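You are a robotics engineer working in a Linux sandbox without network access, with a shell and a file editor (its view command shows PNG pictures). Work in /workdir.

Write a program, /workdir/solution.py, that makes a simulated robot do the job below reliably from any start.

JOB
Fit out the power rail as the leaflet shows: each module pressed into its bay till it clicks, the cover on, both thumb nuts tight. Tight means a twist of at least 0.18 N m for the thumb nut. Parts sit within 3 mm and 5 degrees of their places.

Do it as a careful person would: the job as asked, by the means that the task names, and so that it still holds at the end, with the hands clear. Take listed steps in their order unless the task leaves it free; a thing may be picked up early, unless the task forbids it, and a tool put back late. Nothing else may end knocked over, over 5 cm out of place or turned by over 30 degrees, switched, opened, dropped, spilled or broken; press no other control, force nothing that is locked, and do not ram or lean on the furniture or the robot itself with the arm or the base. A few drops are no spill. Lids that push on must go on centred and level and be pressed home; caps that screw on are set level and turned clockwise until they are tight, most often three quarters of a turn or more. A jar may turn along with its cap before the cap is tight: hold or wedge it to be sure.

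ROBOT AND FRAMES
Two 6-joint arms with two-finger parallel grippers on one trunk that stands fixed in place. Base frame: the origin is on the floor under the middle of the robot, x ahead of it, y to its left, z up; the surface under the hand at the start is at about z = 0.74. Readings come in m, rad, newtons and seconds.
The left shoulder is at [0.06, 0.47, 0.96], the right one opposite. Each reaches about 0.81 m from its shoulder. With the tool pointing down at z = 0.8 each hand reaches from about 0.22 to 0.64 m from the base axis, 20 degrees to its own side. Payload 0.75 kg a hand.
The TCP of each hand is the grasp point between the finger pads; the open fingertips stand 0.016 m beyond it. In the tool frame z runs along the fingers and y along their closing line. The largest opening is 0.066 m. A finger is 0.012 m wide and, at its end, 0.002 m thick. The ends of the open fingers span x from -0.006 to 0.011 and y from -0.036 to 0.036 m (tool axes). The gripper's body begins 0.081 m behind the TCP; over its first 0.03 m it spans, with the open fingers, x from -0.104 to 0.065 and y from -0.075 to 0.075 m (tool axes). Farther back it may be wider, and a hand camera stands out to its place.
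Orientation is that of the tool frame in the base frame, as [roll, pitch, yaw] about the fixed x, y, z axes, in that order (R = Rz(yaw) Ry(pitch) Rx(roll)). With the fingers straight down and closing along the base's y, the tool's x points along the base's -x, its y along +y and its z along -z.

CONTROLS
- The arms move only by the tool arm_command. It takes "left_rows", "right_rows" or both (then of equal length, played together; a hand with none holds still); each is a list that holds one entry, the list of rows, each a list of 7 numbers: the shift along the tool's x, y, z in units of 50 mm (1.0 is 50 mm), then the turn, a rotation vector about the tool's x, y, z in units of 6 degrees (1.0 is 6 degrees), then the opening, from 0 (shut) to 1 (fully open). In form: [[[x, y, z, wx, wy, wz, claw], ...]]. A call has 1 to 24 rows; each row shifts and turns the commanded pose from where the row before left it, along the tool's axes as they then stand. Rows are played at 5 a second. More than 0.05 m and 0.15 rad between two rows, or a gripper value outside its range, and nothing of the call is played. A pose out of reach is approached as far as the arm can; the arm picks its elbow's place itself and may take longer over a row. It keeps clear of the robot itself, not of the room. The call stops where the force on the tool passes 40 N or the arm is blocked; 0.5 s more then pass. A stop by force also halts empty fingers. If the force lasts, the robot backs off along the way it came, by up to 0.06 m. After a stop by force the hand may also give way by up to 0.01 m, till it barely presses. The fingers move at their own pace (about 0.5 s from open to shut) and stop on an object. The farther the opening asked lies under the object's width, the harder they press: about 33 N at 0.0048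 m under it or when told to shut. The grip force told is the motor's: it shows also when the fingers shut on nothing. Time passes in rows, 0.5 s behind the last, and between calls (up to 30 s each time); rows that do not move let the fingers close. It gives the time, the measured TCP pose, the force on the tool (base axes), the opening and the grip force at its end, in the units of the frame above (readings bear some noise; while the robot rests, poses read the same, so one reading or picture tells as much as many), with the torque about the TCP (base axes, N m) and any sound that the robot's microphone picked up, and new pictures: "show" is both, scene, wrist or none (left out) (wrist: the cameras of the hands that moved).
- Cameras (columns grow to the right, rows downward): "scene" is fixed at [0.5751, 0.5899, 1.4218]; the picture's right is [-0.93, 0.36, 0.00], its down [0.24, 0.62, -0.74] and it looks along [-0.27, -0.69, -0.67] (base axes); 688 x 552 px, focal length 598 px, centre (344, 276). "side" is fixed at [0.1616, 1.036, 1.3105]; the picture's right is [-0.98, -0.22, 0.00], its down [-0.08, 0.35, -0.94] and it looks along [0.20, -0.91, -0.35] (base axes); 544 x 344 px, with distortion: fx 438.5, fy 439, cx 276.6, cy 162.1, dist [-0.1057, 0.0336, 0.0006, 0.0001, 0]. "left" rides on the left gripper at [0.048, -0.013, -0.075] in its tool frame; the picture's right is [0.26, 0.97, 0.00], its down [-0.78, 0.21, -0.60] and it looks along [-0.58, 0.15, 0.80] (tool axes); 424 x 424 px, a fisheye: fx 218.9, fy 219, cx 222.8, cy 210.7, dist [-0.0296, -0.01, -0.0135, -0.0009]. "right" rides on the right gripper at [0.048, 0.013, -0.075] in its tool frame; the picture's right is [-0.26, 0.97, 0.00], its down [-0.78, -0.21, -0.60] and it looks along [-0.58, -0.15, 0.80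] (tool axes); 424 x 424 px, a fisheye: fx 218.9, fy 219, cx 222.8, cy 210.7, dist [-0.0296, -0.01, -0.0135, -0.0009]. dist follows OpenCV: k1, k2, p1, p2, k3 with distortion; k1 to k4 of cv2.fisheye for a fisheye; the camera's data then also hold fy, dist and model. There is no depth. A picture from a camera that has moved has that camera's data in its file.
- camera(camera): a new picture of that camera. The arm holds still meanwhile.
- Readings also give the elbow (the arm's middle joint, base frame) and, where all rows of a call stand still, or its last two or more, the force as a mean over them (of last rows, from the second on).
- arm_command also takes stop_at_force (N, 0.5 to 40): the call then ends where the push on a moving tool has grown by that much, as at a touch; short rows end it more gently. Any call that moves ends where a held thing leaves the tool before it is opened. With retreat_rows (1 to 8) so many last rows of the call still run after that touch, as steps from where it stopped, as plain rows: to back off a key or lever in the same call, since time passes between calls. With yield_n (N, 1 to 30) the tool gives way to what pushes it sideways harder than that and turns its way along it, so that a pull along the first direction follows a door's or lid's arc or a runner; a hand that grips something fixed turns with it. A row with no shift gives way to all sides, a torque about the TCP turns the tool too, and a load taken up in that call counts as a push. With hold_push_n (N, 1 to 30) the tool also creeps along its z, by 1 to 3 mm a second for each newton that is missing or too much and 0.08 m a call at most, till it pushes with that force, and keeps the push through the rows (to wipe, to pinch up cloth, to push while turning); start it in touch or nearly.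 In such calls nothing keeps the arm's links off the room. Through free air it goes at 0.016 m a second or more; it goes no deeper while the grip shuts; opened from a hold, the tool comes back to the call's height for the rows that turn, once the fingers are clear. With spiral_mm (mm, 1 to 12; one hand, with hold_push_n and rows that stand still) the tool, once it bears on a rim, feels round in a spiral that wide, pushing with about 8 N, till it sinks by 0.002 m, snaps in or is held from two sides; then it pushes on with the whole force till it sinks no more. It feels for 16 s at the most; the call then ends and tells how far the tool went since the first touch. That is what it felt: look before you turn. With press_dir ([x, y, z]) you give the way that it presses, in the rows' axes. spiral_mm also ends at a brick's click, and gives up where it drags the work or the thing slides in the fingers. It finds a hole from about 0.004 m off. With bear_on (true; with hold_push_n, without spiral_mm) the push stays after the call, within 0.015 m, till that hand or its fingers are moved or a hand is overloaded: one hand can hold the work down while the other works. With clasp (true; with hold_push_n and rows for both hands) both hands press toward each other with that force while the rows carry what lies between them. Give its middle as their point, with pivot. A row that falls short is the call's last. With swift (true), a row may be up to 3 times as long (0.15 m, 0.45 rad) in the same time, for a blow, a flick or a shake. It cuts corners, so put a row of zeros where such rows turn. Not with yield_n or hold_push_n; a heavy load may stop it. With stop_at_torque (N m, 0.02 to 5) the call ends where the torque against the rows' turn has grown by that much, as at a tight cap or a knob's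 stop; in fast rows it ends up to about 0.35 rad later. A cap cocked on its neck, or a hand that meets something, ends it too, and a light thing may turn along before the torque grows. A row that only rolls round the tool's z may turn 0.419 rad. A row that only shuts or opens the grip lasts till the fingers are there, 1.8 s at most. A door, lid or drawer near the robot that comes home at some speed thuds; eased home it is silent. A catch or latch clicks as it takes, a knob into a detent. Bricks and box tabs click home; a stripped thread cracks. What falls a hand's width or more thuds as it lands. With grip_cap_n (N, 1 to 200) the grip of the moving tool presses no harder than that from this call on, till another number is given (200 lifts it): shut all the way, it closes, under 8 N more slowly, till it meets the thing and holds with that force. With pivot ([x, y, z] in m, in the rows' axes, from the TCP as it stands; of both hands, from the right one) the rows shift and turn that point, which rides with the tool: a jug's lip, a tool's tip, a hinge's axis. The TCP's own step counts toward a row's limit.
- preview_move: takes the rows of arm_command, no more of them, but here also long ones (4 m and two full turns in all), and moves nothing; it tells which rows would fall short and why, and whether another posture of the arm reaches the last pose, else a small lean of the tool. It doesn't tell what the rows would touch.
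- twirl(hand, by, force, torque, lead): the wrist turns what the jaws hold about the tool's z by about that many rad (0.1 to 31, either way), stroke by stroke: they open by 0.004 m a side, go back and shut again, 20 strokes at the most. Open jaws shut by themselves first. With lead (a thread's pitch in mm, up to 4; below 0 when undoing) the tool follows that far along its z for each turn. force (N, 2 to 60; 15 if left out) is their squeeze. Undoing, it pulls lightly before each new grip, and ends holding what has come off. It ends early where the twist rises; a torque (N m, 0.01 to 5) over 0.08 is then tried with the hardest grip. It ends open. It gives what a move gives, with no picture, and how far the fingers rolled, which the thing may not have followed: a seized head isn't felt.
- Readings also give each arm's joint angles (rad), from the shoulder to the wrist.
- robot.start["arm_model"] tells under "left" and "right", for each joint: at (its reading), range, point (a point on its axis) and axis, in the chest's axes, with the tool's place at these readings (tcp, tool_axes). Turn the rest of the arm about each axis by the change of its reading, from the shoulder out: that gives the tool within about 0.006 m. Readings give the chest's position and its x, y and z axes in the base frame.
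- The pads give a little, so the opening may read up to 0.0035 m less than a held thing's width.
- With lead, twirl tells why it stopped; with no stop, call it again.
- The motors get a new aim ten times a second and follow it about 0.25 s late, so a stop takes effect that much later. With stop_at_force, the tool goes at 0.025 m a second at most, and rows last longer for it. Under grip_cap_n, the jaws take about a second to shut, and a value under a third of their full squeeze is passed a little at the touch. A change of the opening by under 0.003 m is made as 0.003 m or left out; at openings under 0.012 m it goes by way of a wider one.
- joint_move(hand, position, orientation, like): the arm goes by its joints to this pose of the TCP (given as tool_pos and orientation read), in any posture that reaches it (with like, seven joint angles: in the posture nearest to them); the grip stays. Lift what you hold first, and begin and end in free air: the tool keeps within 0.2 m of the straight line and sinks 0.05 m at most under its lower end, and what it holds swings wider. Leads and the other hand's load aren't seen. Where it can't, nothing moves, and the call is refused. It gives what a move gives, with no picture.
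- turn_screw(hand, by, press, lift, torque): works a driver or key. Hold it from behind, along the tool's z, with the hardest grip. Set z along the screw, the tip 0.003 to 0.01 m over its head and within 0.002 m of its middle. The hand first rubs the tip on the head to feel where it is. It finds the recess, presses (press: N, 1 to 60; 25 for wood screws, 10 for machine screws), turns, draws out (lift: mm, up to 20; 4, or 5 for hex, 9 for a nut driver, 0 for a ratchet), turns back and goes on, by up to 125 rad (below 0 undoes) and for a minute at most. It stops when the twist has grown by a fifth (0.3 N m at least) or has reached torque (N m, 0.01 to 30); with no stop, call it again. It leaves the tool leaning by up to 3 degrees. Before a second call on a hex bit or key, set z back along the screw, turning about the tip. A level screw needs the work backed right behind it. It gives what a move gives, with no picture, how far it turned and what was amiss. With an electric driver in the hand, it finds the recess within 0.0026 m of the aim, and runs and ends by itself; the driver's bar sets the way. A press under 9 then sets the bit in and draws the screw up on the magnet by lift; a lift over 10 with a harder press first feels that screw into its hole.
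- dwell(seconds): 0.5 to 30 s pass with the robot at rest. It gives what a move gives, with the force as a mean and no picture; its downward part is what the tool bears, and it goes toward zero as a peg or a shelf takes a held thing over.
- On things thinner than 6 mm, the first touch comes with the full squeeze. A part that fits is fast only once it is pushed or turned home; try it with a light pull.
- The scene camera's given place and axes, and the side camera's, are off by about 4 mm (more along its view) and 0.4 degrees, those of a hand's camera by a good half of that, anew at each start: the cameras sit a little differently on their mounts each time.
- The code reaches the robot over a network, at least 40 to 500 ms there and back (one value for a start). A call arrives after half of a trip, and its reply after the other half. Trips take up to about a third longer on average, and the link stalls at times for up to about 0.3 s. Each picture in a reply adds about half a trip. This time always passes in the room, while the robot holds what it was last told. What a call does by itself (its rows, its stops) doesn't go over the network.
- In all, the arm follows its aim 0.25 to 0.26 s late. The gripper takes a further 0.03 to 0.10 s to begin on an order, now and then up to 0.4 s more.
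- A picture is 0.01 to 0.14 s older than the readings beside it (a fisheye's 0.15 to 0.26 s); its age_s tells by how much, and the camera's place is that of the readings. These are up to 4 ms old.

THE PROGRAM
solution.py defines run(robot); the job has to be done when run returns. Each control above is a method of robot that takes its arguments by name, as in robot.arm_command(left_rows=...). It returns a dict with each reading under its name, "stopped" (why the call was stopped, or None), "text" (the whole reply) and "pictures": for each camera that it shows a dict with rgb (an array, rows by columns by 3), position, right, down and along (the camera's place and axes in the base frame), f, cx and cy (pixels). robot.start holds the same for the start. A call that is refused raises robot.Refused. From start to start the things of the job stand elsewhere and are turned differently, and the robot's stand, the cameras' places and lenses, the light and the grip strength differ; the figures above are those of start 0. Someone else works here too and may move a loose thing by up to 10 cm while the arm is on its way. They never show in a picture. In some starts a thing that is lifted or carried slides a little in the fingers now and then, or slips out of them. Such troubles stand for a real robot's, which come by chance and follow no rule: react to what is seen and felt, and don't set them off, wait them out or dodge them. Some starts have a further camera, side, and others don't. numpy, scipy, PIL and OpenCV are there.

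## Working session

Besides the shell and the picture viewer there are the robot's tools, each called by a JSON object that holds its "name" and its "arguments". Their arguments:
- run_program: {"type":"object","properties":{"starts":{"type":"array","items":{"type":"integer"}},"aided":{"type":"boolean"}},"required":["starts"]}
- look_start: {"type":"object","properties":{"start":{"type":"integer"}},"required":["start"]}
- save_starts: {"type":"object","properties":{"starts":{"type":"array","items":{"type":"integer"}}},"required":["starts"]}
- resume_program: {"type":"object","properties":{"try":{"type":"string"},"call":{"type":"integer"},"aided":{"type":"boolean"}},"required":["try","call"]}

Start 0 reads:
clock: 0.0
left_tool_pos: [0.3295, 0.1304, 1.013]
left_orientation: [3.133, -0.007, 3.141]
left_contact_force: [0.6, 0.1, -0.1]
left_torque: [0.03, 0.03, 0.0]
left_finger_gap: 0.0659
left_grip_force: 0.1
left_joint angles: [0.901, 0.267, 0.0, 1.372, 0.0, 1.513, 0.899]
left_elbow: [0.1451, 0.363, 1.2339]
right_tool_pos: [0.3128, -0.1672, 1.1047]
right_orientation: [-3.135, -0.007, -3.14]
right_contact_force: [0.1, -0.1, -1.0]
right_torque: [-0.01, -0.01, -0.01]
right_finger_gap: 0.0659
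right_grip_force: 0.1
right_joint angles: [0.874, 0.143, 0.0, 1.241, 0.002, 1.768, 0.873]
right_elbow: [0.1251, -0.3919, 1.248]
chest position: [0.0, -0.0001, 0.96]
chest axes: [[1.0, 0.0004, 0.0], [-0.0004, 1.0, 0.0], [0.0, 0.0, 1.0]]
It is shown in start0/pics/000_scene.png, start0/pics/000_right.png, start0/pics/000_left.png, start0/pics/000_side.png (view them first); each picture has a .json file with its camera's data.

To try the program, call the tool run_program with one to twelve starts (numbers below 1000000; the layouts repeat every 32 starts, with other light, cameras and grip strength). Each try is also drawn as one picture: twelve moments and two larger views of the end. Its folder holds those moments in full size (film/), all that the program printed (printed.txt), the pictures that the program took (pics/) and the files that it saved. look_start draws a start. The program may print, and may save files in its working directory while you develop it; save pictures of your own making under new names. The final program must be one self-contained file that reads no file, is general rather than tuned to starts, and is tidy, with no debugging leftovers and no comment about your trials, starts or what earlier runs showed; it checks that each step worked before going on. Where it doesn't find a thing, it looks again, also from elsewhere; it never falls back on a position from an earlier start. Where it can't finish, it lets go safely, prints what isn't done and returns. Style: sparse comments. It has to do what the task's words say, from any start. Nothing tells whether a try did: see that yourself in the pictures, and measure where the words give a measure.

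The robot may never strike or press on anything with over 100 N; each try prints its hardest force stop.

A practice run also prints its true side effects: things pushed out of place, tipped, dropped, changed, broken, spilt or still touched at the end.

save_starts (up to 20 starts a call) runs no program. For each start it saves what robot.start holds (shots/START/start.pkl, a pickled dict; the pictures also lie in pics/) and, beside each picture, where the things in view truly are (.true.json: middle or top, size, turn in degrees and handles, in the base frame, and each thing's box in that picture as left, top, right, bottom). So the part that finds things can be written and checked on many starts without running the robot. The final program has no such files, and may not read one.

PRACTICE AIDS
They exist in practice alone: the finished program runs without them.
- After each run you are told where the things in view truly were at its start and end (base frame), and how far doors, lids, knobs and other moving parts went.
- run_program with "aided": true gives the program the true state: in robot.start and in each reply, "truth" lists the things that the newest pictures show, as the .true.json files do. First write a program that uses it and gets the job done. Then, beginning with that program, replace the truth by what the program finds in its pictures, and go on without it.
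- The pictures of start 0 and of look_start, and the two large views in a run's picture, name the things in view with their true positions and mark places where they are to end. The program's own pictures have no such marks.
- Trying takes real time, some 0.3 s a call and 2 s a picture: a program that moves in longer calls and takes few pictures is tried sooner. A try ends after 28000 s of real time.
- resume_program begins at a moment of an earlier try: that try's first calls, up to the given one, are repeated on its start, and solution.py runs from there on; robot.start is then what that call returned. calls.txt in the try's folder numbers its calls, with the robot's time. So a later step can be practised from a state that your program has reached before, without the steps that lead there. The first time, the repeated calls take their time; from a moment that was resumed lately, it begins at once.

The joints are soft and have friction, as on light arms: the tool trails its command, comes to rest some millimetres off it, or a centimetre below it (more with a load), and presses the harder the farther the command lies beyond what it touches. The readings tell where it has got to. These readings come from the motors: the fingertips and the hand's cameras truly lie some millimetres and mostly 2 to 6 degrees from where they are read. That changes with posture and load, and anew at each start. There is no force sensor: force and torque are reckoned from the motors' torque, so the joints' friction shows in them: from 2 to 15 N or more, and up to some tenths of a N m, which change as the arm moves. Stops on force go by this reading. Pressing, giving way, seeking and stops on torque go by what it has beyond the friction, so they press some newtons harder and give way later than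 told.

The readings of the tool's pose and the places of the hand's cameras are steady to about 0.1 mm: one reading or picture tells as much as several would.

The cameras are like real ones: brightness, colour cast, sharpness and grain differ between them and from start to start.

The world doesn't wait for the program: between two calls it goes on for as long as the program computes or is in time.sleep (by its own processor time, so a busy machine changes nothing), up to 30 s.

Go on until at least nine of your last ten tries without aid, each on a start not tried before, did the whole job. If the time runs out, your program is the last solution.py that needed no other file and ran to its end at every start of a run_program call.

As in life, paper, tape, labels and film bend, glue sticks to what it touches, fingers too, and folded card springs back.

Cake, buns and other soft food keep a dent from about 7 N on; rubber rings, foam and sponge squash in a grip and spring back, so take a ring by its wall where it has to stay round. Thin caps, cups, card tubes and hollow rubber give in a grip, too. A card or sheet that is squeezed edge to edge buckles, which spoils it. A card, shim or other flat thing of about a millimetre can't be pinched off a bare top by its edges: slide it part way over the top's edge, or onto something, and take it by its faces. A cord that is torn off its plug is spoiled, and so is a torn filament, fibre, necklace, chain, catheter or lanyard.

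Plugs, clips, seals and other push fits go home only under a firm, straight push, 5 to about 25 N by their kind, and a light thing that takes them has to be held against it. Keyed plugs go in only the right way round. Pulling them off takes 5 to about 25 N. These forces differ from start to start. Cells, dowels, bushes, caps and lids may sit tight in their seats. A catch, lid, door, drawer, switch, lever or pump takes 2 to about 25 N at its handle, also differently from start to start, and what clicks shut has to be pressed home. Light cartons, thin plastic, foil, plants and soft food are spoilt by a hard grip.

```bash
cd /workdir; ls -laR . | head -50; cat start0/pics/*.json; nproc; free -g; python3 -c "import cv2, numpy, scipy; print(cv2.__version__, numpy.__version__, scipy.__version__)"; python3 --version
```

```text
.:
total 16
drwxr-xr-x  4 agent agent 4096 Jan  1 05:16 .
drwxr-xr-x 22 root  root  4096 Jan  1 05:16 ..
drwxr-xr-x  2 agent agent 4096 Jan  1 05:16 pics
drwxr-xr-x  3 agent agent 4096 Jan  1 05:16 start0

./pics:
total 8
drwxr-xr-x 2 agent agent 4096 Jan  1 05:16 .
drwxr-xr-x 4 agent agent 4096 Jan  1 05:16 ..

./start0:
total 12
drwxr-xr-x 3 agent agent 4096 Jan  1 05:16 .
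drwxr-xr-x 4 agent agent 4096 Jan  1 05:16 ..
drwxr-xr-x 2 agent agent 4096 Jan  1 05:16 pics

./start0/pics:
total 1308
drwxr-xr-x 2 agent agent   4096 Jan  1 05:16 .
drwxr-xr-x 3 agent agent   4096 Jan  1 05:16 ..
-rw-r--r-- 1 agent agent    274 Jan  1  1970 000_left.json
-rw-r--r-- 1 agent agent 281270 Jan  1  1970 000_left.png
-rw-r--r-- 1 agent agent    277 Jan  1  1970 000_right.json
-rw-r--r-- 1 agent agent 247434 Jan  1  1970 000_right.png
-rw-r--r-- 1 agent agent    198 Jan  1  1970 000_scene.json
-rw-r--r-- 1 agent agent 542167 Jan  1  1970 000_scene.png
-rw-r--r-- 1 agent agent    276 Jan  1  1970 000_side.json
-rw-r--r-- 1 agent agent 233968 Jan  1  1970 000_side.png
{"position": [0.2829, 0.1171, 1.0881], "right": [-0.2573, 0.9663, 0.0106], "down": [0.7798, 0.2011, 0.5928], "along": [0.5707, 0.1608, -0.8053], "f": 218.9, "cx": 222.8, "cy": 210.7, "fy": 219.0, "dist": [-0.0296, -0.01, -0.0135, -0.0009], "model": "fisheye", "age_s": 0.25}{"position": [0.2661, -0.1539, 1.1793], "right": [0.2537, 0.9673, -0.008], "down": [0.7806, -0.1999, 0.5923], "along": [0.5713, -0.1566, -0.8057], "f": 218.9, "cx": 222.8, "cy": 210.7, "fy": 219.0, "dist": [-0.0296, -0.01, -0.0135, -0.0009], "model": "fisheye", "age_s": 0.232}{"position": [0.5751, 0.5899, 1.4218], "right": [-0.9314, 0.3641, 0.0], "down": [0.2439, 0.6238, -0.7425], "along": [-0.2704, -0.6916, -0.6698], "f": 597.7, "cx": 344.0, "cy": 276.0, "age_s": 0.045}{"position": [0.1616, 1.036, 1.3105], "right": [-0.9766, -0.2152, 0.0], "down": [-0.0763, 0.3462, -0.9351], "along": [0.2012, -0.9131, -0.3545], "f": 438.5, "cx": 276.6, "cy": 162.1, "fy": 439.0, "dist": [-0.1057, 0.0336, 0.0006, 0.0001, 0], "model": "radial", "age_s": 0.065}2
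               total        used        free      shared  buff/cache   available
Mem:               3           0           3           0           0           3
Swap:              0           0           0
4.12.0 2.3.5 1.16.1
Python 3.13.15
```

View /workdir/start0/pics/000_scene.png

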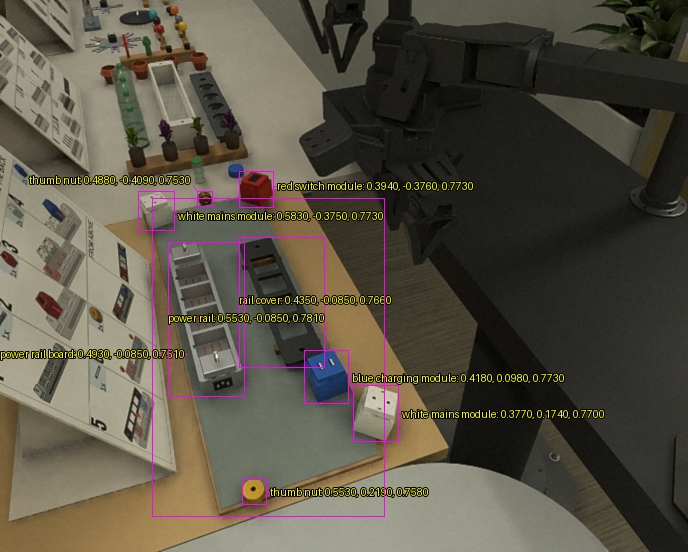

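View /workdir/start0/pics/000_right.png

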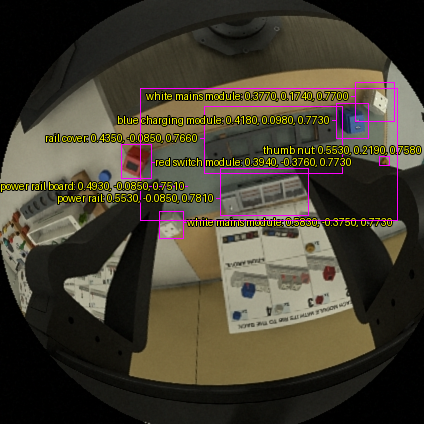

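View /workdir/start0/pics/000_left.png

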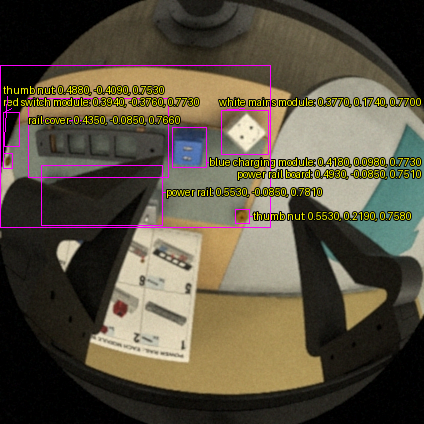

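View /workdir/start0/pics/000_side.png

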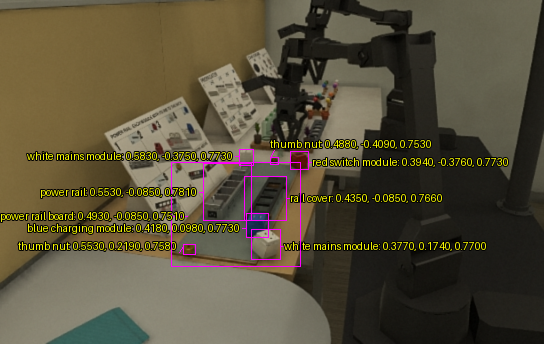

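{"name": "save_starts", "arguments": {"starts": [0,1,2,3,4,5,6,7,8,9,10,11,12,13,14,15]}}

```text
shots/0: start.pkl, pics/000_scene.true.json, pics/000_right.true.json, pics/000_left.true.json, pics/000_side.true.json
shots/1: start.pkl, pics/000_scene.true.json, pics/000_right.true.json, pics/000_left.true.json, pics/000_side.true.json
shots/2: start.pkl, pics/000_scene.true.json, pics/000_right.true.json, pics/000_left.true.json, pics/000_side.true.json
shots/3: start.pkl, pics/000_scene.true.json, pics/000_right.true.json, pics/000_left.true.json, pics/000_side.true.json
shots/4: start.pkl, pics/000_scene.true.json, pics/000_right.true.json, pics/000_left.true.json, pics/000_side.true.json
shots/5: start.pkl, pics/000_scene.true.json, pics/000_right.true.json, pics/000_left.true.json, pics/000_side.true.json
shots/6: start.pkl, pics/000_scene.true.json, pics/000_right.true.json, pics/000_left.true.json, pics/000_side.true.json
shots/7: start.pkl, pics/000_scene.true.json, pics/000_right.true.json, pics/000_left.true.json, pics/000_side.true.json
shots/8: start.pkl, pics/000_scene.true.json, pics/000_right.true.json, pics/000_left.true.json, pics/000_side.true.json
shots/9: start.pkl, pics/000_scene.true.json, pics/000_right.true.json, pics/000_left.true.json, pics/000_side.true.json
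shots/10: start.pkl, pics/000_scene.true.json, pics/000_right.true.json, pics/000_left.true.json, pics/000_side.true.json
shots/11: start.pkl, pics/000_scene.true.json, pics/000_right.true.json, pics/000_left.true.json, pics/000_side.true.json
shots/12: start.pkl, pics/000_scene.true.json, pics/000_right.true.json, pics/000_left.true.json, pics/000_side.true.json
shots/13: start.pkl, pics/000_scene.true.json, pics/000_right.true.json, pics/000_left.true.json, pics/000_side.true.json
shots/14: start.pkl, pics/000_scene.true.json, pics/000_right.true.json, pics/000_left.true.json, pics/000_side.true.json
shots/15: start.pkl, pics/000_scene.true.json, pics/000_right.true.json, pics/000_left.true.json, pics/000_side.true.json
```

```bash
cd /workdir; ls -R shots | head -40; cat shots/0/pics/*scene*.true.json
```

```text
shots:
0
1
10
11
12
13
14
15
2
3
4
5
6
7
8
9

shots/0:
pics
start.pkl

shots/0/pics:
000_left.json
000_left.png
000_left.true.json
000_right.json
000_right.png
000_right.true.json
000_scene.json
000_scene.png
000_scene.true.json
000_side.json
000_side.png
000_side.true.json

shots/1:
pics
start.pkl

{"time_s": 0.0, "things": [{"name": "rail cover", "centre": [0.435, -0.085, 0.766], "size": [0.284, 0.058, 0.008], "yaw": -90.0, "tilt": 0, "foot_top_z": [0.762, 0.77], "box": [239, 237, 324, 367]}, {"name": "red switch module", "centre": [0.394, -0.376, 0.773], "size": [0.045, 0.048, 0.047], "yaw": -47.0, "tilt": 0, "foot_top_z": [0.75, 0.797], "box": [239, 171, 273, 207]}, {"name": "white mains module", "centre": [0.377, 0.174, 0.77], "size": [0.045, 0.048, 0.047], "yaw": 146.0, "tilt": 16, "foot_top_z": [0.739, 0.802], "box": [353, 385, 398, 441]}, {"name": "white mains module", "centre": [0.583, -0.375, 0.773], "size": [0.045, 0.048, 0.047], "yaw": -79.0, "tilt":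 0, "foot_top_z": [0.75, 0.797], "box": [138, 191, 174, 230]}, {"name": "blue charging module", "centre": [0.418, 0.098, 0.773], "size": [0.045, 0.048, 0.047], "yaw": 93.0, "tilt": 0, "foot_top_z": [0.75, 0.797], "box": [304, 350, 348, 403]}, {"name": "thumb nut", "centre": [0.553, 0.219, 0.758], "size": [0.026, 0.026, 0.016], "yaw": -28.0, "tilt": 0, "foot_top_z": [0.75, 0.766], "box": [242, 479, 266, 504]}, {"name": "thumb nut", "centre": [0.488, -0.409, 0.753], "size": [0.026, 0.026, 0.016], "yaw": -177.0, "tilt": 90, "foot_top_z": [0.737, 0.768], "box": [197, 191, 212, 206]}, {"name": "power rail board", "centre": [0.493, -0.085, 0.751], "size": [0.62, 0.21, 0.022], "yaw": -90.0, "tilt": 0, "foot_top_z": [0.74, 0.762], "box": [152, 198, 384, 516]}, {"name": "power rail", "centre": [0.553, -0.085, 0.781], "size": [0.284, 0.058, 0.063], "yaw": -90.0, "tilt": 0, "foot_top_z": [0.75, 0.813], "box": [168, 242, 244, 396]}]}
```

{"name": "save_starts", "arguments": {"starts": [16,17,18,19,20,21,22,23,24,25,26,27,28,29,30,31]}}

```text
shots/16: start.pkl, pics/000_scene.true.json, pics/000_right.true.json, pics/000_left.true.json, pics/000_side.true.json
shots/17: start.pkl, pics/000_scene.true.json, pics/000_right.true.json, pics/000_left.true.json, pics/000_side.true.json
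shots/18: start.pkl, pics/000_scene.true.json, pics/000_right.true.json, pics/000_left.true.json, pics/000_side.true.json
shots/19: start.pkl, pics/000_scene.true.json, pics/000_right.true.json, pics/000_left.true.json, pics/000_side.true.json
shots/20: start.pkl, pics/000_scene.true.json, pics/000_right.true.json, pics/000_left.true.json, pics/000_side.true.json
shots/21: start.pkl, pics/000_scene.true.json, pics/000_right.true.json, pics/000_left.true.json, pics/000_side.true.json
shots/22: start.pkl, pics/000_scene.true.json, pics/000_right.true.json, pics/000_left.true.json, pics/000_side.true.json
shots/23: start.pkl, pics/000_scene.true.json, pics/000_right.true.json, pics/000_left.true.json, pics/000_side.true.json
shots/24: start.pkl, pics/000_scene.true.json, pics/000_right.true.json, pics/000_left.true.json, pics/000_side.true.json
shots/25: start.pkl, pics/000_scene.true.json, pics/000_right.true.json, pics/000_left.true.json, pics/000_side.true.json
shots/26: start.pkl, pics/000_scene.true.json, pics/000_right.true.json, pics/000_left.true.json, pics/000_side.true.json
shots/27: start.pkl, pics/000_scene.true.json, pics/000_right.true.json, pics/000_left.true.json, pics/000_side.true.json
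shots/28: start.pkl, pics/000_scene.true.json, pics/000_right.true.json, pics/000_left.true.json, pics/000_side.true.json
shots/29: start.pkl, pics/000_scene.true.json, pics/000_right.true.json, pics/000_left.true.json, pics/000_side.true.json
shots/30: start.pkl, pics/000_scene.true.json, pics/000_right.true.json, pics/000_left.true.json, pics/000_side.true.json
shots/31: start.pkl, pics/000_scene.true.json, pics/000_right.true.json, pics/000_left.true.json, pics/000_side.true.json
```

```bash
cd /workdir; cat > dump.py <<'E'
import json,glob,sys,pickle
for s in range(32):
    th={}
    for f in sorted(glob.glob(f'shots/{s}/pics/*.true.json')):
        for t in json.load(open(f))['things']:
            th[(t['name'],tuple(t['centre']))]=t
    d=pickle.load(open(f'shots/{s}/start.pkl','rb'))
    print('---',s,list(d['pictures']), d['left_tool_pos'], d['right_tool_pos'])
    for k in sorted(th):
        t=th[k]
        print('  ',t['name'],t['centre'],t['size'],t['yaw'],t['tilt'],t['foot_top_z'],{a:b for a,b in t.items() if a not in('name','centre','size','yaw','tilt','foot_top_z','box')} or '')
E
python3 dump.py | head -150; python3 -c "
import pickle
d=pickle.load(open('shots/0/start.pkl','rb'))
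for k,v in d.items():
    if k!='pictures': print(k,v)
print({k:(v if k!='rgb' else v.shape) for k,v in d['pictures']['left'].items()})
"
```

```text
--- 0 ['scene', 'right', 'left', 'side'] [0.3295, 0.1304, 1.013] [0.3128, -0.1672, 1.1047]
   blue charging module [0.418, 0.098, 0.773] [0.045, 0.048, 0.047] 93.0 0 [0.75, 0.797] 
   power rail [0.553, -0.085, 0.781] [0.284, 0.058, 0.063] -90.0 0 [0.75, 0.813] 
   power rail board [0.493, -0.085, 0.751] [0.62, 0.21, 0.022] -90.0 0 [0.74, 0.762] 
   rail cover [0.435, -0.085, 0.766] [0.284, 0.058, 0.008] -90.0 0 [0.762, 0.77] 
   red switch module [0.394, -0.376, 0.773] [0.045, 0.048, 0.047] -47.0 0 [0.75, 0.797] 
   thumb nut [0.488, -0.409, 0.753] [0.026, 0.026, 0.016] -177.0 90 [0.737, 0.768] 
   thumb nut [0.553, 0.219, 0.758] [0.026, 0.026, 0.016] -28.0 0 [0.75, 0.766] 
   white mains module [0.377, 0.174, 0.77] [0.045, 0.048, 0.047] 146.0 16 [0.739, 0.802] 
   white mains module [0.583, -0.375, 0.773] [0.045, 0.048, 0.047] -79.0 0 [0.75, 0.797] 
--- 1 ['scene', 'right', 'left', 'side'] [0.3181, 0.1553, 1.0241] [0.2772, -0.0858, 1.0669]
   blue charging module [0.566, 0.192, 0.769] [0.045, 0.048, 0.047] 125.0 12 [0.74, 0.799] 
   power rail [0.503, -0.035, 0.781] [0.284, 0.058, 0.063] -90.0 0 [0.75, 0.813] 
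   power rail board [0.443, -0.035, 0.751] [0.62, 0.21, 0.022] -90.0 0 [0.74, 0.762] 
   rail cover [0.385, -0.035, 0.766] [0.284, 0.058, 0.008] -90.0 0 [0.762, 0.77] 
   red switch module [0.471, -0.288, 0.773] [0.045, 0.048, 0.047] -153.0 0 [0.75, 0.797] 
   thumb nut [0.49, 0.288, 0.748] [0.026, 0.026, 0.016] -165.0 0 [0.74, 0.756] 
   thumb nut [0.591, -0.292, 0.748] [0.026, 0.026, 0.016] 111.0 180 [0.74, 0.756] 
   white mains module [0.352, -0.301, 0.773] [0.045, 0.048, 0.047] 16.0 0 [0.75, 0.797] 
   white mains module [0.418, 0.206, 0.773] [0.045, 0.048, 0.047] -3.0 0 [0.75, 0.797] 
--- 2 ['scene', 'right', 'left', 'side'] [0.3043, 0.182, 1.0894] [0.3441, -0.0831, 1.0124]
   blue charging module [0.368, 0.296, 0.769] [0.045, 0.048, 0.047] -102.0 16 [0.74, 0.798] 
   filler cap [0.408, -0.392, 0.748] [0.032, 0.032, 0.017] 90.0 0 [0.74, 0.757] 
   gauge cap [0.483, -0.392, 0.766] [0.022, 0.022, 0.052] 90.0 0 [0.74, 0.792] 
   power rail [0.553, 0.015, 0.781] [0.284, 0.058, 0.063] -90.0 0 [0.75, 0.813] 
   power rail board [0.493, 0.015, 0.751] [0.62, 0.21, 0.022] -90.0 0 [0.74, 0.762] 
   rail cover [0.435, 0.015, 0.766] [0.284, 0.058, 0.008] -90.0 0 [0.762, 0.77] 
   red switch module [0.607, -0.187, 0.771] [0.045, 0.048, 0.047] 117.0 16 [0.739, 0.802] 
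   thumb nut [0.481, -0.211, 0.758] [0.026, 0.026, 0.016] -80.0 0 [0.75, 0.766] 
   thumb nut [0.531, 0.336, 0.75] [0.026, 0.026, 0.016] 81.0 13 [0.738, 0.761] 
   white mains module [0.41, -0.23, 0.773] [0.045, 0.048, 0.047] 178.0 0 [0.75, 0.797] 
   white mains module [0.587, 0.211, 0.773] [0.045, 0.048, 0.047] -111.0 0 [0.75, 0.797] 
--- 3 ['scene', 'right', 'left', 'side'] [0.3253, 0.1386, 1.0092] [0.313, -0.1655, 1.0736]
   blue charging module [0.473, 0.183, 0.773] [0.045, 0.048, 0.047] 113.0 0 [0.75, 0.797] 
   filler cap [0.358, -0.442, 0.748] [0.032, 0.032, 0.017] 90.0 0 [0.74, 0.757] 
   gauge cap [0.433, -0.442, 0.766] [0.022, 0.022, 0.052] 90.0 0 [0.74, 0.792] 
   power rail [0.503, -0.035, 0.781] [0.284, 0.058, 0.063] -90.0 0 [0.75, 0.813] 
   power rail board [0.443, -0.035, 0.751] [0.62, 0.21, 0.022] -90.0 0 [0.74, 0.762] 
   rail cover [0.385, -0.035, 0.766] [0.284, 0.058, 0.008] -90.0 0 [0.762, 0.77] 
   red switch module [0.485, -0.353, 0.771] [0.045, 0.048, 0.047] -116.0 18 [0.739, 0.802] 
   thumb nut [0.303, -0.328, 0.748] [0.026, 0.026, 0.016] 104.0 180 [0.74, 0.756] 
   thumb nut [0.469, 0.268, 0.758] [0.026, 0.026, 0.016] -55.0 0 [0.75, 0.766] 
   white mains module [0.314, 0.215, 0.768] [0.045, 0.048, 0.047] 77.0 15 [0.739, 0.797] 
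   white mains module [0.544, -0.225, 0.773] [0.045, 0.048, 0.047] -30.0 0 [0.75, 0.797] 
--- 4 ['scene', 'right', 'left', 'side'] [0.3217, 0.1489, 1.0661] [0.3385, -0.1021, 1.0106]
   blue charging module [0.416, 0.294, 0.769] [0.045, 0.048, 0.047] 127.0 11 [0.739, 0.798] 
   filler cap [0.458, -0.392, 0.748] [0.032, 0.032, 0.017] 90.0 0 [0.74, 0.757] 
   gauge cap [0.533, -0.392, 0.766] [0.022, 0.022, 0.052] 90.0 0 [0.74, 0.792] 
   power rail [0.603, 0.015, 0.781] [0.284, 0.058, 0.063] -90.0 0 [0.75, 0.813] 
   power rail board [0.543, 0.015, 0.751] [0.62, 0.21, 0.022] -90.0 0 [0.74, 0.762] 
   purple cutting [0.444, -0.472, 0.794] [0.031, 0.031, 0.099] 170.0 0 [0.745, 0.844] 
   rail cover [0.485, 0.015, 0.766] [0.284, 0.058, 0.008] -90.0 0 [0.762, 0.77] 
   red switch module [0.633, -0.204, 0.773] [0.045, 0.048, 0.047] -12.0 0 [0.75, 0.797] 
   thumb nut [0.506, -0.317, 0.753] [0.026, 0.026, 0.016] 6.0 90 [0.734, 0.771] 
   thumb nut [0.586, 0.339, 0.748] [0.026, 0.026, 0.016] 163.0 0 [0.74, 0.756] 
   white mains module [0.421, -0.252, 0.769] [0.045, 0.048, 0.047] 162.0 14 [0.739, 0.799] 
   white mains module [0.502, 0.24, 0.773] [0.045, 0.048, 0.047] 7.0 0 [0.75, 0.797] 
--- 5 ['scene', 'right', 'left', 'side'] [0.3385, 0.1049, 1.0465] [0.3721, -0.1908, 1.0273]
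   blue charging module [0.564, 0.218, 0.773] [0.045, 0.048, 0.047] 13.0 0 [0.75, 0.797] 
   filler cap [0.458, -0.492, 0.748] [0.032, 0.032, 0.017] 90.0 0 [0.74, 0.757] 
   gauge cap [0.533, -0.492, 0.766] [0.022, 0.022, 0.052] 90.0 0 [0.74, 0.792] 
   power rail [0.603, -0.085, 0.781] [0.284, 0.058, 0.063] -90.0 0 [0.75, 0.813] 
   power rail board [0.543, -0.085, 0.751] [0.62, 0.21, 0.022] -90.0 0 [0.74, 0.762] 
   rail cover [0.485, -0.085, 0.766] [0.284, 0.058, 0.008] -90.0 0 [0.762, 0.77] 
   red switch module [0.449, -0.298, 0.773] [0.045, 0.048, 0.047] -94.0 0 [0.75, 0.797] 
   thumb nut [0.569, -0.385, 0.758] [0.026, 0.026, 0.016] 132.0 0 [0.75, 0.766] 
   thumb nut [0.657, 0.16, 0.751] [0.026, 0.026, 0.016] 66.0 38 [0.734, 0.768] 
   white mains module [0.467, -0.37, 0.773] [0.045, 0.048, 0.047] 175.0 0 [0.75, 0.797] 
   white mains module [0.484, 0.142, 0.773] [0.045, 0.048, 0.047] -102.0 0 [0.75, 0.797] 
--- 6 ['scene', 'right', 'left', 'side'] [0.3604, 0.2129, 1.0435] [0.3365, -0.1108, 1.0239]
   blue charging module [0.553, 0.301, 0.773] [0.045, 0.048, 0.047] -128.0 0 [0.75, 0.797] 
   filler cap [0.408, -0.392, 0.748] [0.032, 0.032, 0.017] 90.0 0 [0.74, 0.757] 
   gauge cap [0.483, -0.392, 0.766] [0.022, 0.022, 0.052] 90.0 0 [0.74, 0.792] 
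   green cutting [0.46, -0.472, 0.794] [0.031, 0.031, 0.099] 90.0 0 [0.745, 0.844] 
   power rail [0.553, 0.015, 0.781] [0.284, 0.058, 0.063] -90.0 0 [0.75, 0.813] 
   power rail board [0.493, 0.015, 0.751] [0.62, 0.21, 0.022] -90.0 0 [0.74, 0.762] 
   purple cutting [0.394, -0.472, 0.794] [0.031, 0.031, 0.099] 170.0 0 [0.745, 0.844] 
   rail cover [0.435, 0.015, 0.766] [0.284, 0.058, 0.008] -90.0 0 [0.762, 0.77] 
   red switch module [0.401, -0.196, 0.773] [0.045, 0.048, 0.047] 166.0 0 [0.75, 0.797] 
   thumb nut [0.438, 0.205, 0.758] [0.026, 0.026, 0.016] 90.0 0 [0.75, 0.766] 
   thumb nut [0.559, -0.253, 0.758] [0.026, 0.026, 0.016] -169.0 0 [0.75, 0.766] 
   white mains module [0.434, 0.264, 0.773] [0.045, 0.048, 0.047] -163.0 0 [0.75, 0.797] 
   white mains module [0.478, -0.267, 0.773] [0.045, 0.048, 0.047] -70.0 0 [0.75, 0.797] 
--- 7 ['scene', 'right', 'left', 'side'] [0.3426, 0.0883, 0.9731] [0.3645, -0.2059, 1.0493]
   blue charging module [0.456, 0.074, 0.773] [0.045, 0.048, 0.047] 46.0 0 [0.75, 0.797] 
   power rail [0.553, -0.135, 0.781] [0.284, 0.058, 0.063] -90.0 0 [0.75, 0.813] 
   power rail board [0.493, -0.135, 0.751] [0.62, 0.21, 0.022] -90.0 0 [0.74, 0.762] 
   rail cover [0.435, -0.135, 0.766] [0.284, 0.058, 0.008] -90.0 0 [0.762, 0.77] 
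   red switch module [0.446, -0.38, 0.773] [0.045, 0.048, 0.047] -1.0 0 [0.75, 0.797] 
   thumb nut [0.506, -0.355, 0.758] [0.026, 0.026, 0.016] -102.0 0 [0.75, 0.766] 
   thumb nut [0.612, -0.197, 0.748] [0.026, 0.026, 0.016] -99.0 0 [0.74, 0.756] 
   white mains module [0.398, 0.169, 0.773] [0.045, 0.048, 0.047] 35.0 0 [0.75, 0.797] 
   white mains module [0.499, -0.462, 0.769] [0.045, 0.048, 0.047] -48.0 12 [0.74, 0.799] 
--- 8 ['scene', 'right', 'left', 'side'] [0.3064, 0.1777, 1.0617] [0.3298, -0.1275, 1.0157]
   blue charging module [0.498, 0.245, 0.773] [0.045, 0.048, 0.047] 33.0 0 [0.75, 0.797] 
   filler cap [0.358, -0.442, 0.748] [0.032, 0.032, 0.017] 90.0 0 [0.74, 0.757] 
   gauge cap [0.433, -0.442, 0.766] [0.022, 0.022, 0.052] 90.0 0 [0.74, 0.792] 
   power rail [0.503, -0.035, 0.781] [0.284, 0.058, 0.063] -90.0 0 [0.75, 0.813] 
   power rail board [0.443, -0.035, 0.751] [0.62, 0.21, 0.022] -90.0 0 [0.74, 0.762] 
   power rail leaflet [0.735, -0.043, 0.873] [0.42, 0.193, 0.265] -89.0 0 [0.74, 1.005] 
   rail cover [0.385, -0.035, 0.766] [0.284, 0.058, 0.008] -90.0 0 [0.762, 0.77] 
   red switch module [0.565, -0.307, 0.769] [0.045, 0.048, 0.047] 130.0 12 [0.74, 0.799] 
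   thumb nut [0.325, 0.161, 0.753] [0.026, 0.026, 0.016] -90.0 90 [0.737, 0.768] 
   thumb nut [0.343, -0.211, 0.758] [0.026, 0.026, 0.016] -68.0 0 [0.75, 0.766] 
   white mains module [0.322, -0.301, 0.77] [0.045, 0.048, 0.047] -122.0 13 [0.74, 0.8] 
   white mains module [0.534, 0.156, 0.773] [0.045, 0.048, 0.047] 7.0 0 [0.75, 0.797] 
--- 9 ['scene', 'right', 'left', 'side'] [0.3111, 0.1706, 1.0958] [0.3425, -0.089, 1.0212]
   blue charging module [0.374, 0.25, 0.773] [0.045, 0.048, 0.047] 89.0 0 [0.75, 0.797] 
   filler cap [0.358, -0.442, 0.748] [0.032, 0.032, 0.017] 90.0 0 [0.74, 0.757] 
   gauge cap [0.433, -0.442, 0.766] [0.022, 0.022, 0.052] 90.0 0 [0.74, 0.792] 
   power rail [0.503, -0.035, 0.781] [0.284, 0.058, 0.063] -90.0 0 [0.75, 0.813] 
   power rail board [0.443, -0.035, 0.751] [0.62, 0.21, 0.022] -90.0 0 [0.74, 0.762] 
   power rail leaflet [0.683, -0.036, 0.873] [0.42, 0.193, 0.265] -90.0 0 [0.74, 1.005] 
   rail cover [0.385, -0.035, 0.766] [0.284, 0.058, 0.008] -90.0 0 [0.762, 0.77] 
   red switch module [0.411, -0.364, 0.769] [0.045, 0.048, 0.047] 8.0 16 [0.74, 0.798] 
   thumb nut [0.428, 0.23, 0.758] [0.026, 0.026, 0.016] -118.0 0 [0.75, 0.766] 
   thumb nut [0.441, -0.039, 0.758] [0.026, 0.026, 0.016] -179.0 0 [0.75, 0.766] 
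   white mains module [0.319, -0.261, 0.769] [0.045, 0.048, 0.047] 50.0 12 [0.739, 0.799] 
   white mains module [0.528, 0.233, 0.773] [0.045, 0.048, 0.047] -154.0 0 [0.75, 0.797] 
--- 10 ['scene', 'right', 'left', 'side'] [0.3998, 0.2749, 1.0669] [0.2824, -0.0659, 1.0632]
   blue charging module [0.571, 0.294, 0.773] [0.045, 0.048, 0.047] -121.0 0 [0.75, 0.797] 
   power rail [0.553, 0.015, 0.781] [0.284, 0.058, 0.063] -90.0 0 [0.75, 0.813] 
   power rail board [0.493, 0.015, 0.751] [0.62, 0.21, 0.022] -90.0 0 [0.74, 0.762] 
   power rail leaflet [0.727, 0.088, 0.873] [0.42, 0.193, 0.265] -89.0 0 [0.74, 1.005] 
   rail cover [0.435, 0.015, 0.766] [0.284, 0.058, 0.008] -90.0 0 [0.762, 0.77] 
   red switch module [0.478, -0.281, 0.773] [0.045, 0.048, 0.047] -175.0 0 [0.75, 0.797] 
   thumb nut [0.365, 0.229, 0.753] [0.026, 0.026, 0.016] -97.0 90 [0.737, 0.768] 
   thumb nut [0.614, -0.182, 0.753] [0.026, 0.026, 0.016] -83.0 90 [0.737, 0.768] 
   white mains module [0.496, 0.273, 0.773] [0.045, 0.048, 0.047] 27.0 0 [0.75, 0.797] 
   white mains module [0.572, -0.247, 0.773] [0.045, 0.048, 0.047] -174.0 0 [0.75, 0.797] 
--- 11 ['scene', 'right', 'left', 'side'] [0.3454, 0.0773, 0.9738] [0.3411, -0.2425, 1.02]
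   blue charging module [0.432, 0.058, 0.773] [0.045, 0.048, 0.047] -6.0 0 [0.75, 0.797] 
   filler cap [0.408, -0.542, 0.748] [0.032, 0.032, 0.017] 90.0 0 [0.74, 0.757] 
   power rail [0.553, -0.135, 0.781] [0.284, 0.058, 0.063] -90.0 0 [0.75, 0.813] 
   power rail board [0.493, -0.135, 0.751] [0.62, 0.21, 0.022] -90.0 0 [0.74, 0.762] 
   purple cutting [0.394, -0.622, 0.794] [0.031, 0.031, 0.099] 170.0 0 [0.745, 0.844] 
   rail cover [0.435, -0.135, 0.766] [0.284, 0.058, 0.008] -90.0 0 [0.762, 0.77] 
   red switch module [0.593, -0.328, 0.773] [0.045, 0.048, 0.047] -133.0 0 [0.75, 0.797] 
   thumb nut [0.503, -0.316, 0.758] [0.026, 0.026, 0.016] -156.0 0 [0.75, 0.766] 
   thumb nut [0.583, 0.146, 0.758] [0.026, 0.026, 0.016] -49.0 0 [0.75, 0.766] 
   white mains module [0.399, -0.351, 0.773] [0.045, 0.048, 0.047] 48.0 0 [0.75, 0.797] 
   white mains module [0.517, 0.08, 0.773] [0.045, 0.048, 0.047] -109.0 0 [0.75, 0.797] 
--- 12 ['scene', 'right', 'left', 'side'] [0.3578, 0.2168, 1.0541] [0.329, -0.1294, 1.0124]
   blue charging module [0.581, 0.237, 0.773] [0.045, 0.048, 0.047] 121.0 0 [0.75, 0.797] 
   filler cap [0.408, -0.442, 0.748] [0.032, 0.032, 0.017] 90.0 0 [0.74, 0.757] 
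   gauge cap [0.483, -0.442, 0.766] [0.022, 0.022, 0.052] 90.0 0 [0.74, 0.792] 
   power rail [0.553, -0.035, 0.781] [0.284, 0.058, 0.063] -90.0 0 [0.75, 0.813] 
   power rail board [0.493, -0.035, 0.751] [0.62, 0.21, 0.022] -90.0 0 [0.74, 0.762] 
   power rail leaflet [0.736, -0.052, 0.873] [0.42, 0.193, 0.265] -91.0 0 [0.74, 1.005] 
   rail cover [0.435, -0.035, 0.766] [0.284, 0.058, 0.008] -90.0 0 [0.762, 0.77] 
stopped None
text clock: 0.0
left_tool_pos: [0.3295, 0.1304, 1.013]
left_orientation: [3.133, -0.007, 3.141]
left_contact_force: [0.6, 0.1, -0.1]
left_torque: [0.03, 0.03, 0.0]
left_finger_gap: 0.0659
left_grip_force: 0.1
left_joint angles: [0.901, 0.267, 0.0, 1.372, 0.0, 1.513, 0.899]
left_elbow: [0.1451, 0.363, 1.2339]
right_tool_pos: [0.3128, -0.1672, 1.1047]
right_orientation: [-3.135, -0.007, -3.14]
right_contact_force: [0.1, -0.1, -1.0]
right_torque: [-0.01, -0.01, -0.01]
right_finger_gap: 0.0659
right_grip_force: 0.1
right_joint angles: [0.874, 0.143, 0.0, 1.241, 0.002, 1.768, 0.873]
right_elbow: [0.1251, -0.3919, 1.248]
chest position: [0.0, -0.0001, 0.96]
chest axes: [[1.0, 0.0004, 0.0], [-0.0004, 1.0, 0.0], [0.0, 0.0, 1.0]]
clock 0.0
left_tool_pos [0.3295, 0.1304, 1.013]
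left_orientation [3.133, -0.007, 3.141]
left_contact_force [0.6, 0.1, -0.1]
left_torque [0.03, 0.03, 0.0]
left_finger_gap 0.0659
left_grip_force 0.1
left_joint angles [0.901, 0.267, 0.0, 1.372, 0.0, 1.513, 0.899]
left_elbow [0.1451, 0.363, 1.2339]
right_tool_pos [0.3128, -0.1672, 1.1047]
right_orientation [-3.135, -0.007, -3.14]
right_contact_force [0.1, -0.1, -1.0]
right_torque [-0.01, -0.01, -0.01]
right_finger_gap 0.0659
right_grip_force 0.1
right_joint angles [0.874, 0.143, 0.0, 1.241, 0.002, 1.768, 0.873]
right_elbow [0.1251, -0.3919, 1.248]
chest position [0.0, -0.0001, 0.96]
chest axes [[1.0, 0.0004, 0.0], [-0.0004, 1.0, 0.0], [0.0, 0.0, 1.0]]
arm_model {'left': {'at': [0.90007, 0.26756, 0.0, 1.37253, 0.00052, 1.5132, 0.89954], 'range': [[-3.05433, 3.05433], [-1.81514, 1.22173], [0.0, 0.0], [0.03491, 3.10669], [-3.05433, 3.05433], [-1.8326, 2.19911], [-3.05433, 3.05433]], 'point': [[0.06, 0.47, -0.048], [0.06, 0.47, 0.0], [0.06, 0.47, 0.0], [0.145, 0.3629, 0.2736], [0.269, 0.2066, 0.2597], [0.331, 0.1284, 0.2528], [0.3302, 0.1293, 0.1481]], 'axis': [[0.0, 0.0, -1.0], [0.7834, 0.6215, 0.0], [0.0, 0.0, 0.0], [0.7834, 0.6215, 0.0], [-0.62, 0.7815, 0.0692], [0.7834, 0.6215, -0.0005], [0.0076, -0.0088, 0.9999]], 'slides': [False, False, False, False, False, False, False], 'tcp': [0.3295, 0.1302, 0.0531], 'tool_axes': [[-1.0, -0.0004, 0.0068], [-0.0003, 1.0, 0.0088], [-0.0068, 0.0088, -0.9999]]}, 'right': {'at': [0.87458, 0.14259, 0.0, 1.24041, 0.00175, 1.76819, 0.87284], 'range': [[-3.05433, 3.05433], [-1.81514, 1.22173], [0.0, 0.0], [0.03491, 3.10669], [-3.05433, 3.05433], [-1.8326, 2.19911], [-3.05433, 3.05433]], 'point': [[0.06, -0.47, -0.0481], [0.06, -0.47, 0.0], [0.06, -0.47, 0.0], [0.1251, -0.3921, 0.2885], [0.2512, -0.2413, 0.3258], [0.3142, -0.1659, 0.3445], [0.3134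, -0.1666, 0.2398]], 'axis': [[0.0, 0.0, 1.0], [-0.7672, 0.6414, 0.0], [0.0, 0.0, 0.0], [-0.7672, 0.6414, 0.0], [0.6301, 0.7537, 0.1867], [-0.7674, 0.6411, 0.0017], [-0.0075, -0.0063, -1.0]], 'slides': [False, False, False, False, False, False, False], 'tcp': [0.3128, -0.1672, 0.1448], 'tool_axes': [[-1.0, -0.0013, 0.0067], [-0.0013, 1.0, -0.0063], [-0.0067, -0.0063, -1.0]]}}
{'position': array([0.2829, 0.1171, 1.0881]), 'right': array([-0.2573,  0.9663,  0.0106]), 'down': array([0.7798, 0.2011, 0.5928]), 'along': array([ 0.5707,  0.1608, -0.8053]), 'f': 218.9, 'cx': 222.8, 'cy': 210.7, 'fy': 219.0, 'dist': array([-0.0296, -0.01  , -0.0135, -0.0009]), 'model': 'fisheye', 'age_s': 0.25, 'rgb': (424, 424, 3)}Traceback (most recent call last):
  File "/workdir/dump.py", line 11, in <module>
    print('  ',t['name'],t['centre'],t['size'],t['yaw'],t['tilt'],t['foot_top_z'],{a:b for a,b in t.items() if a not in('name','centre','size','yaw','tilt','foot_top_z','box')} or '')
                                     ~^^^^^^^^
KeyError: 'size'
```

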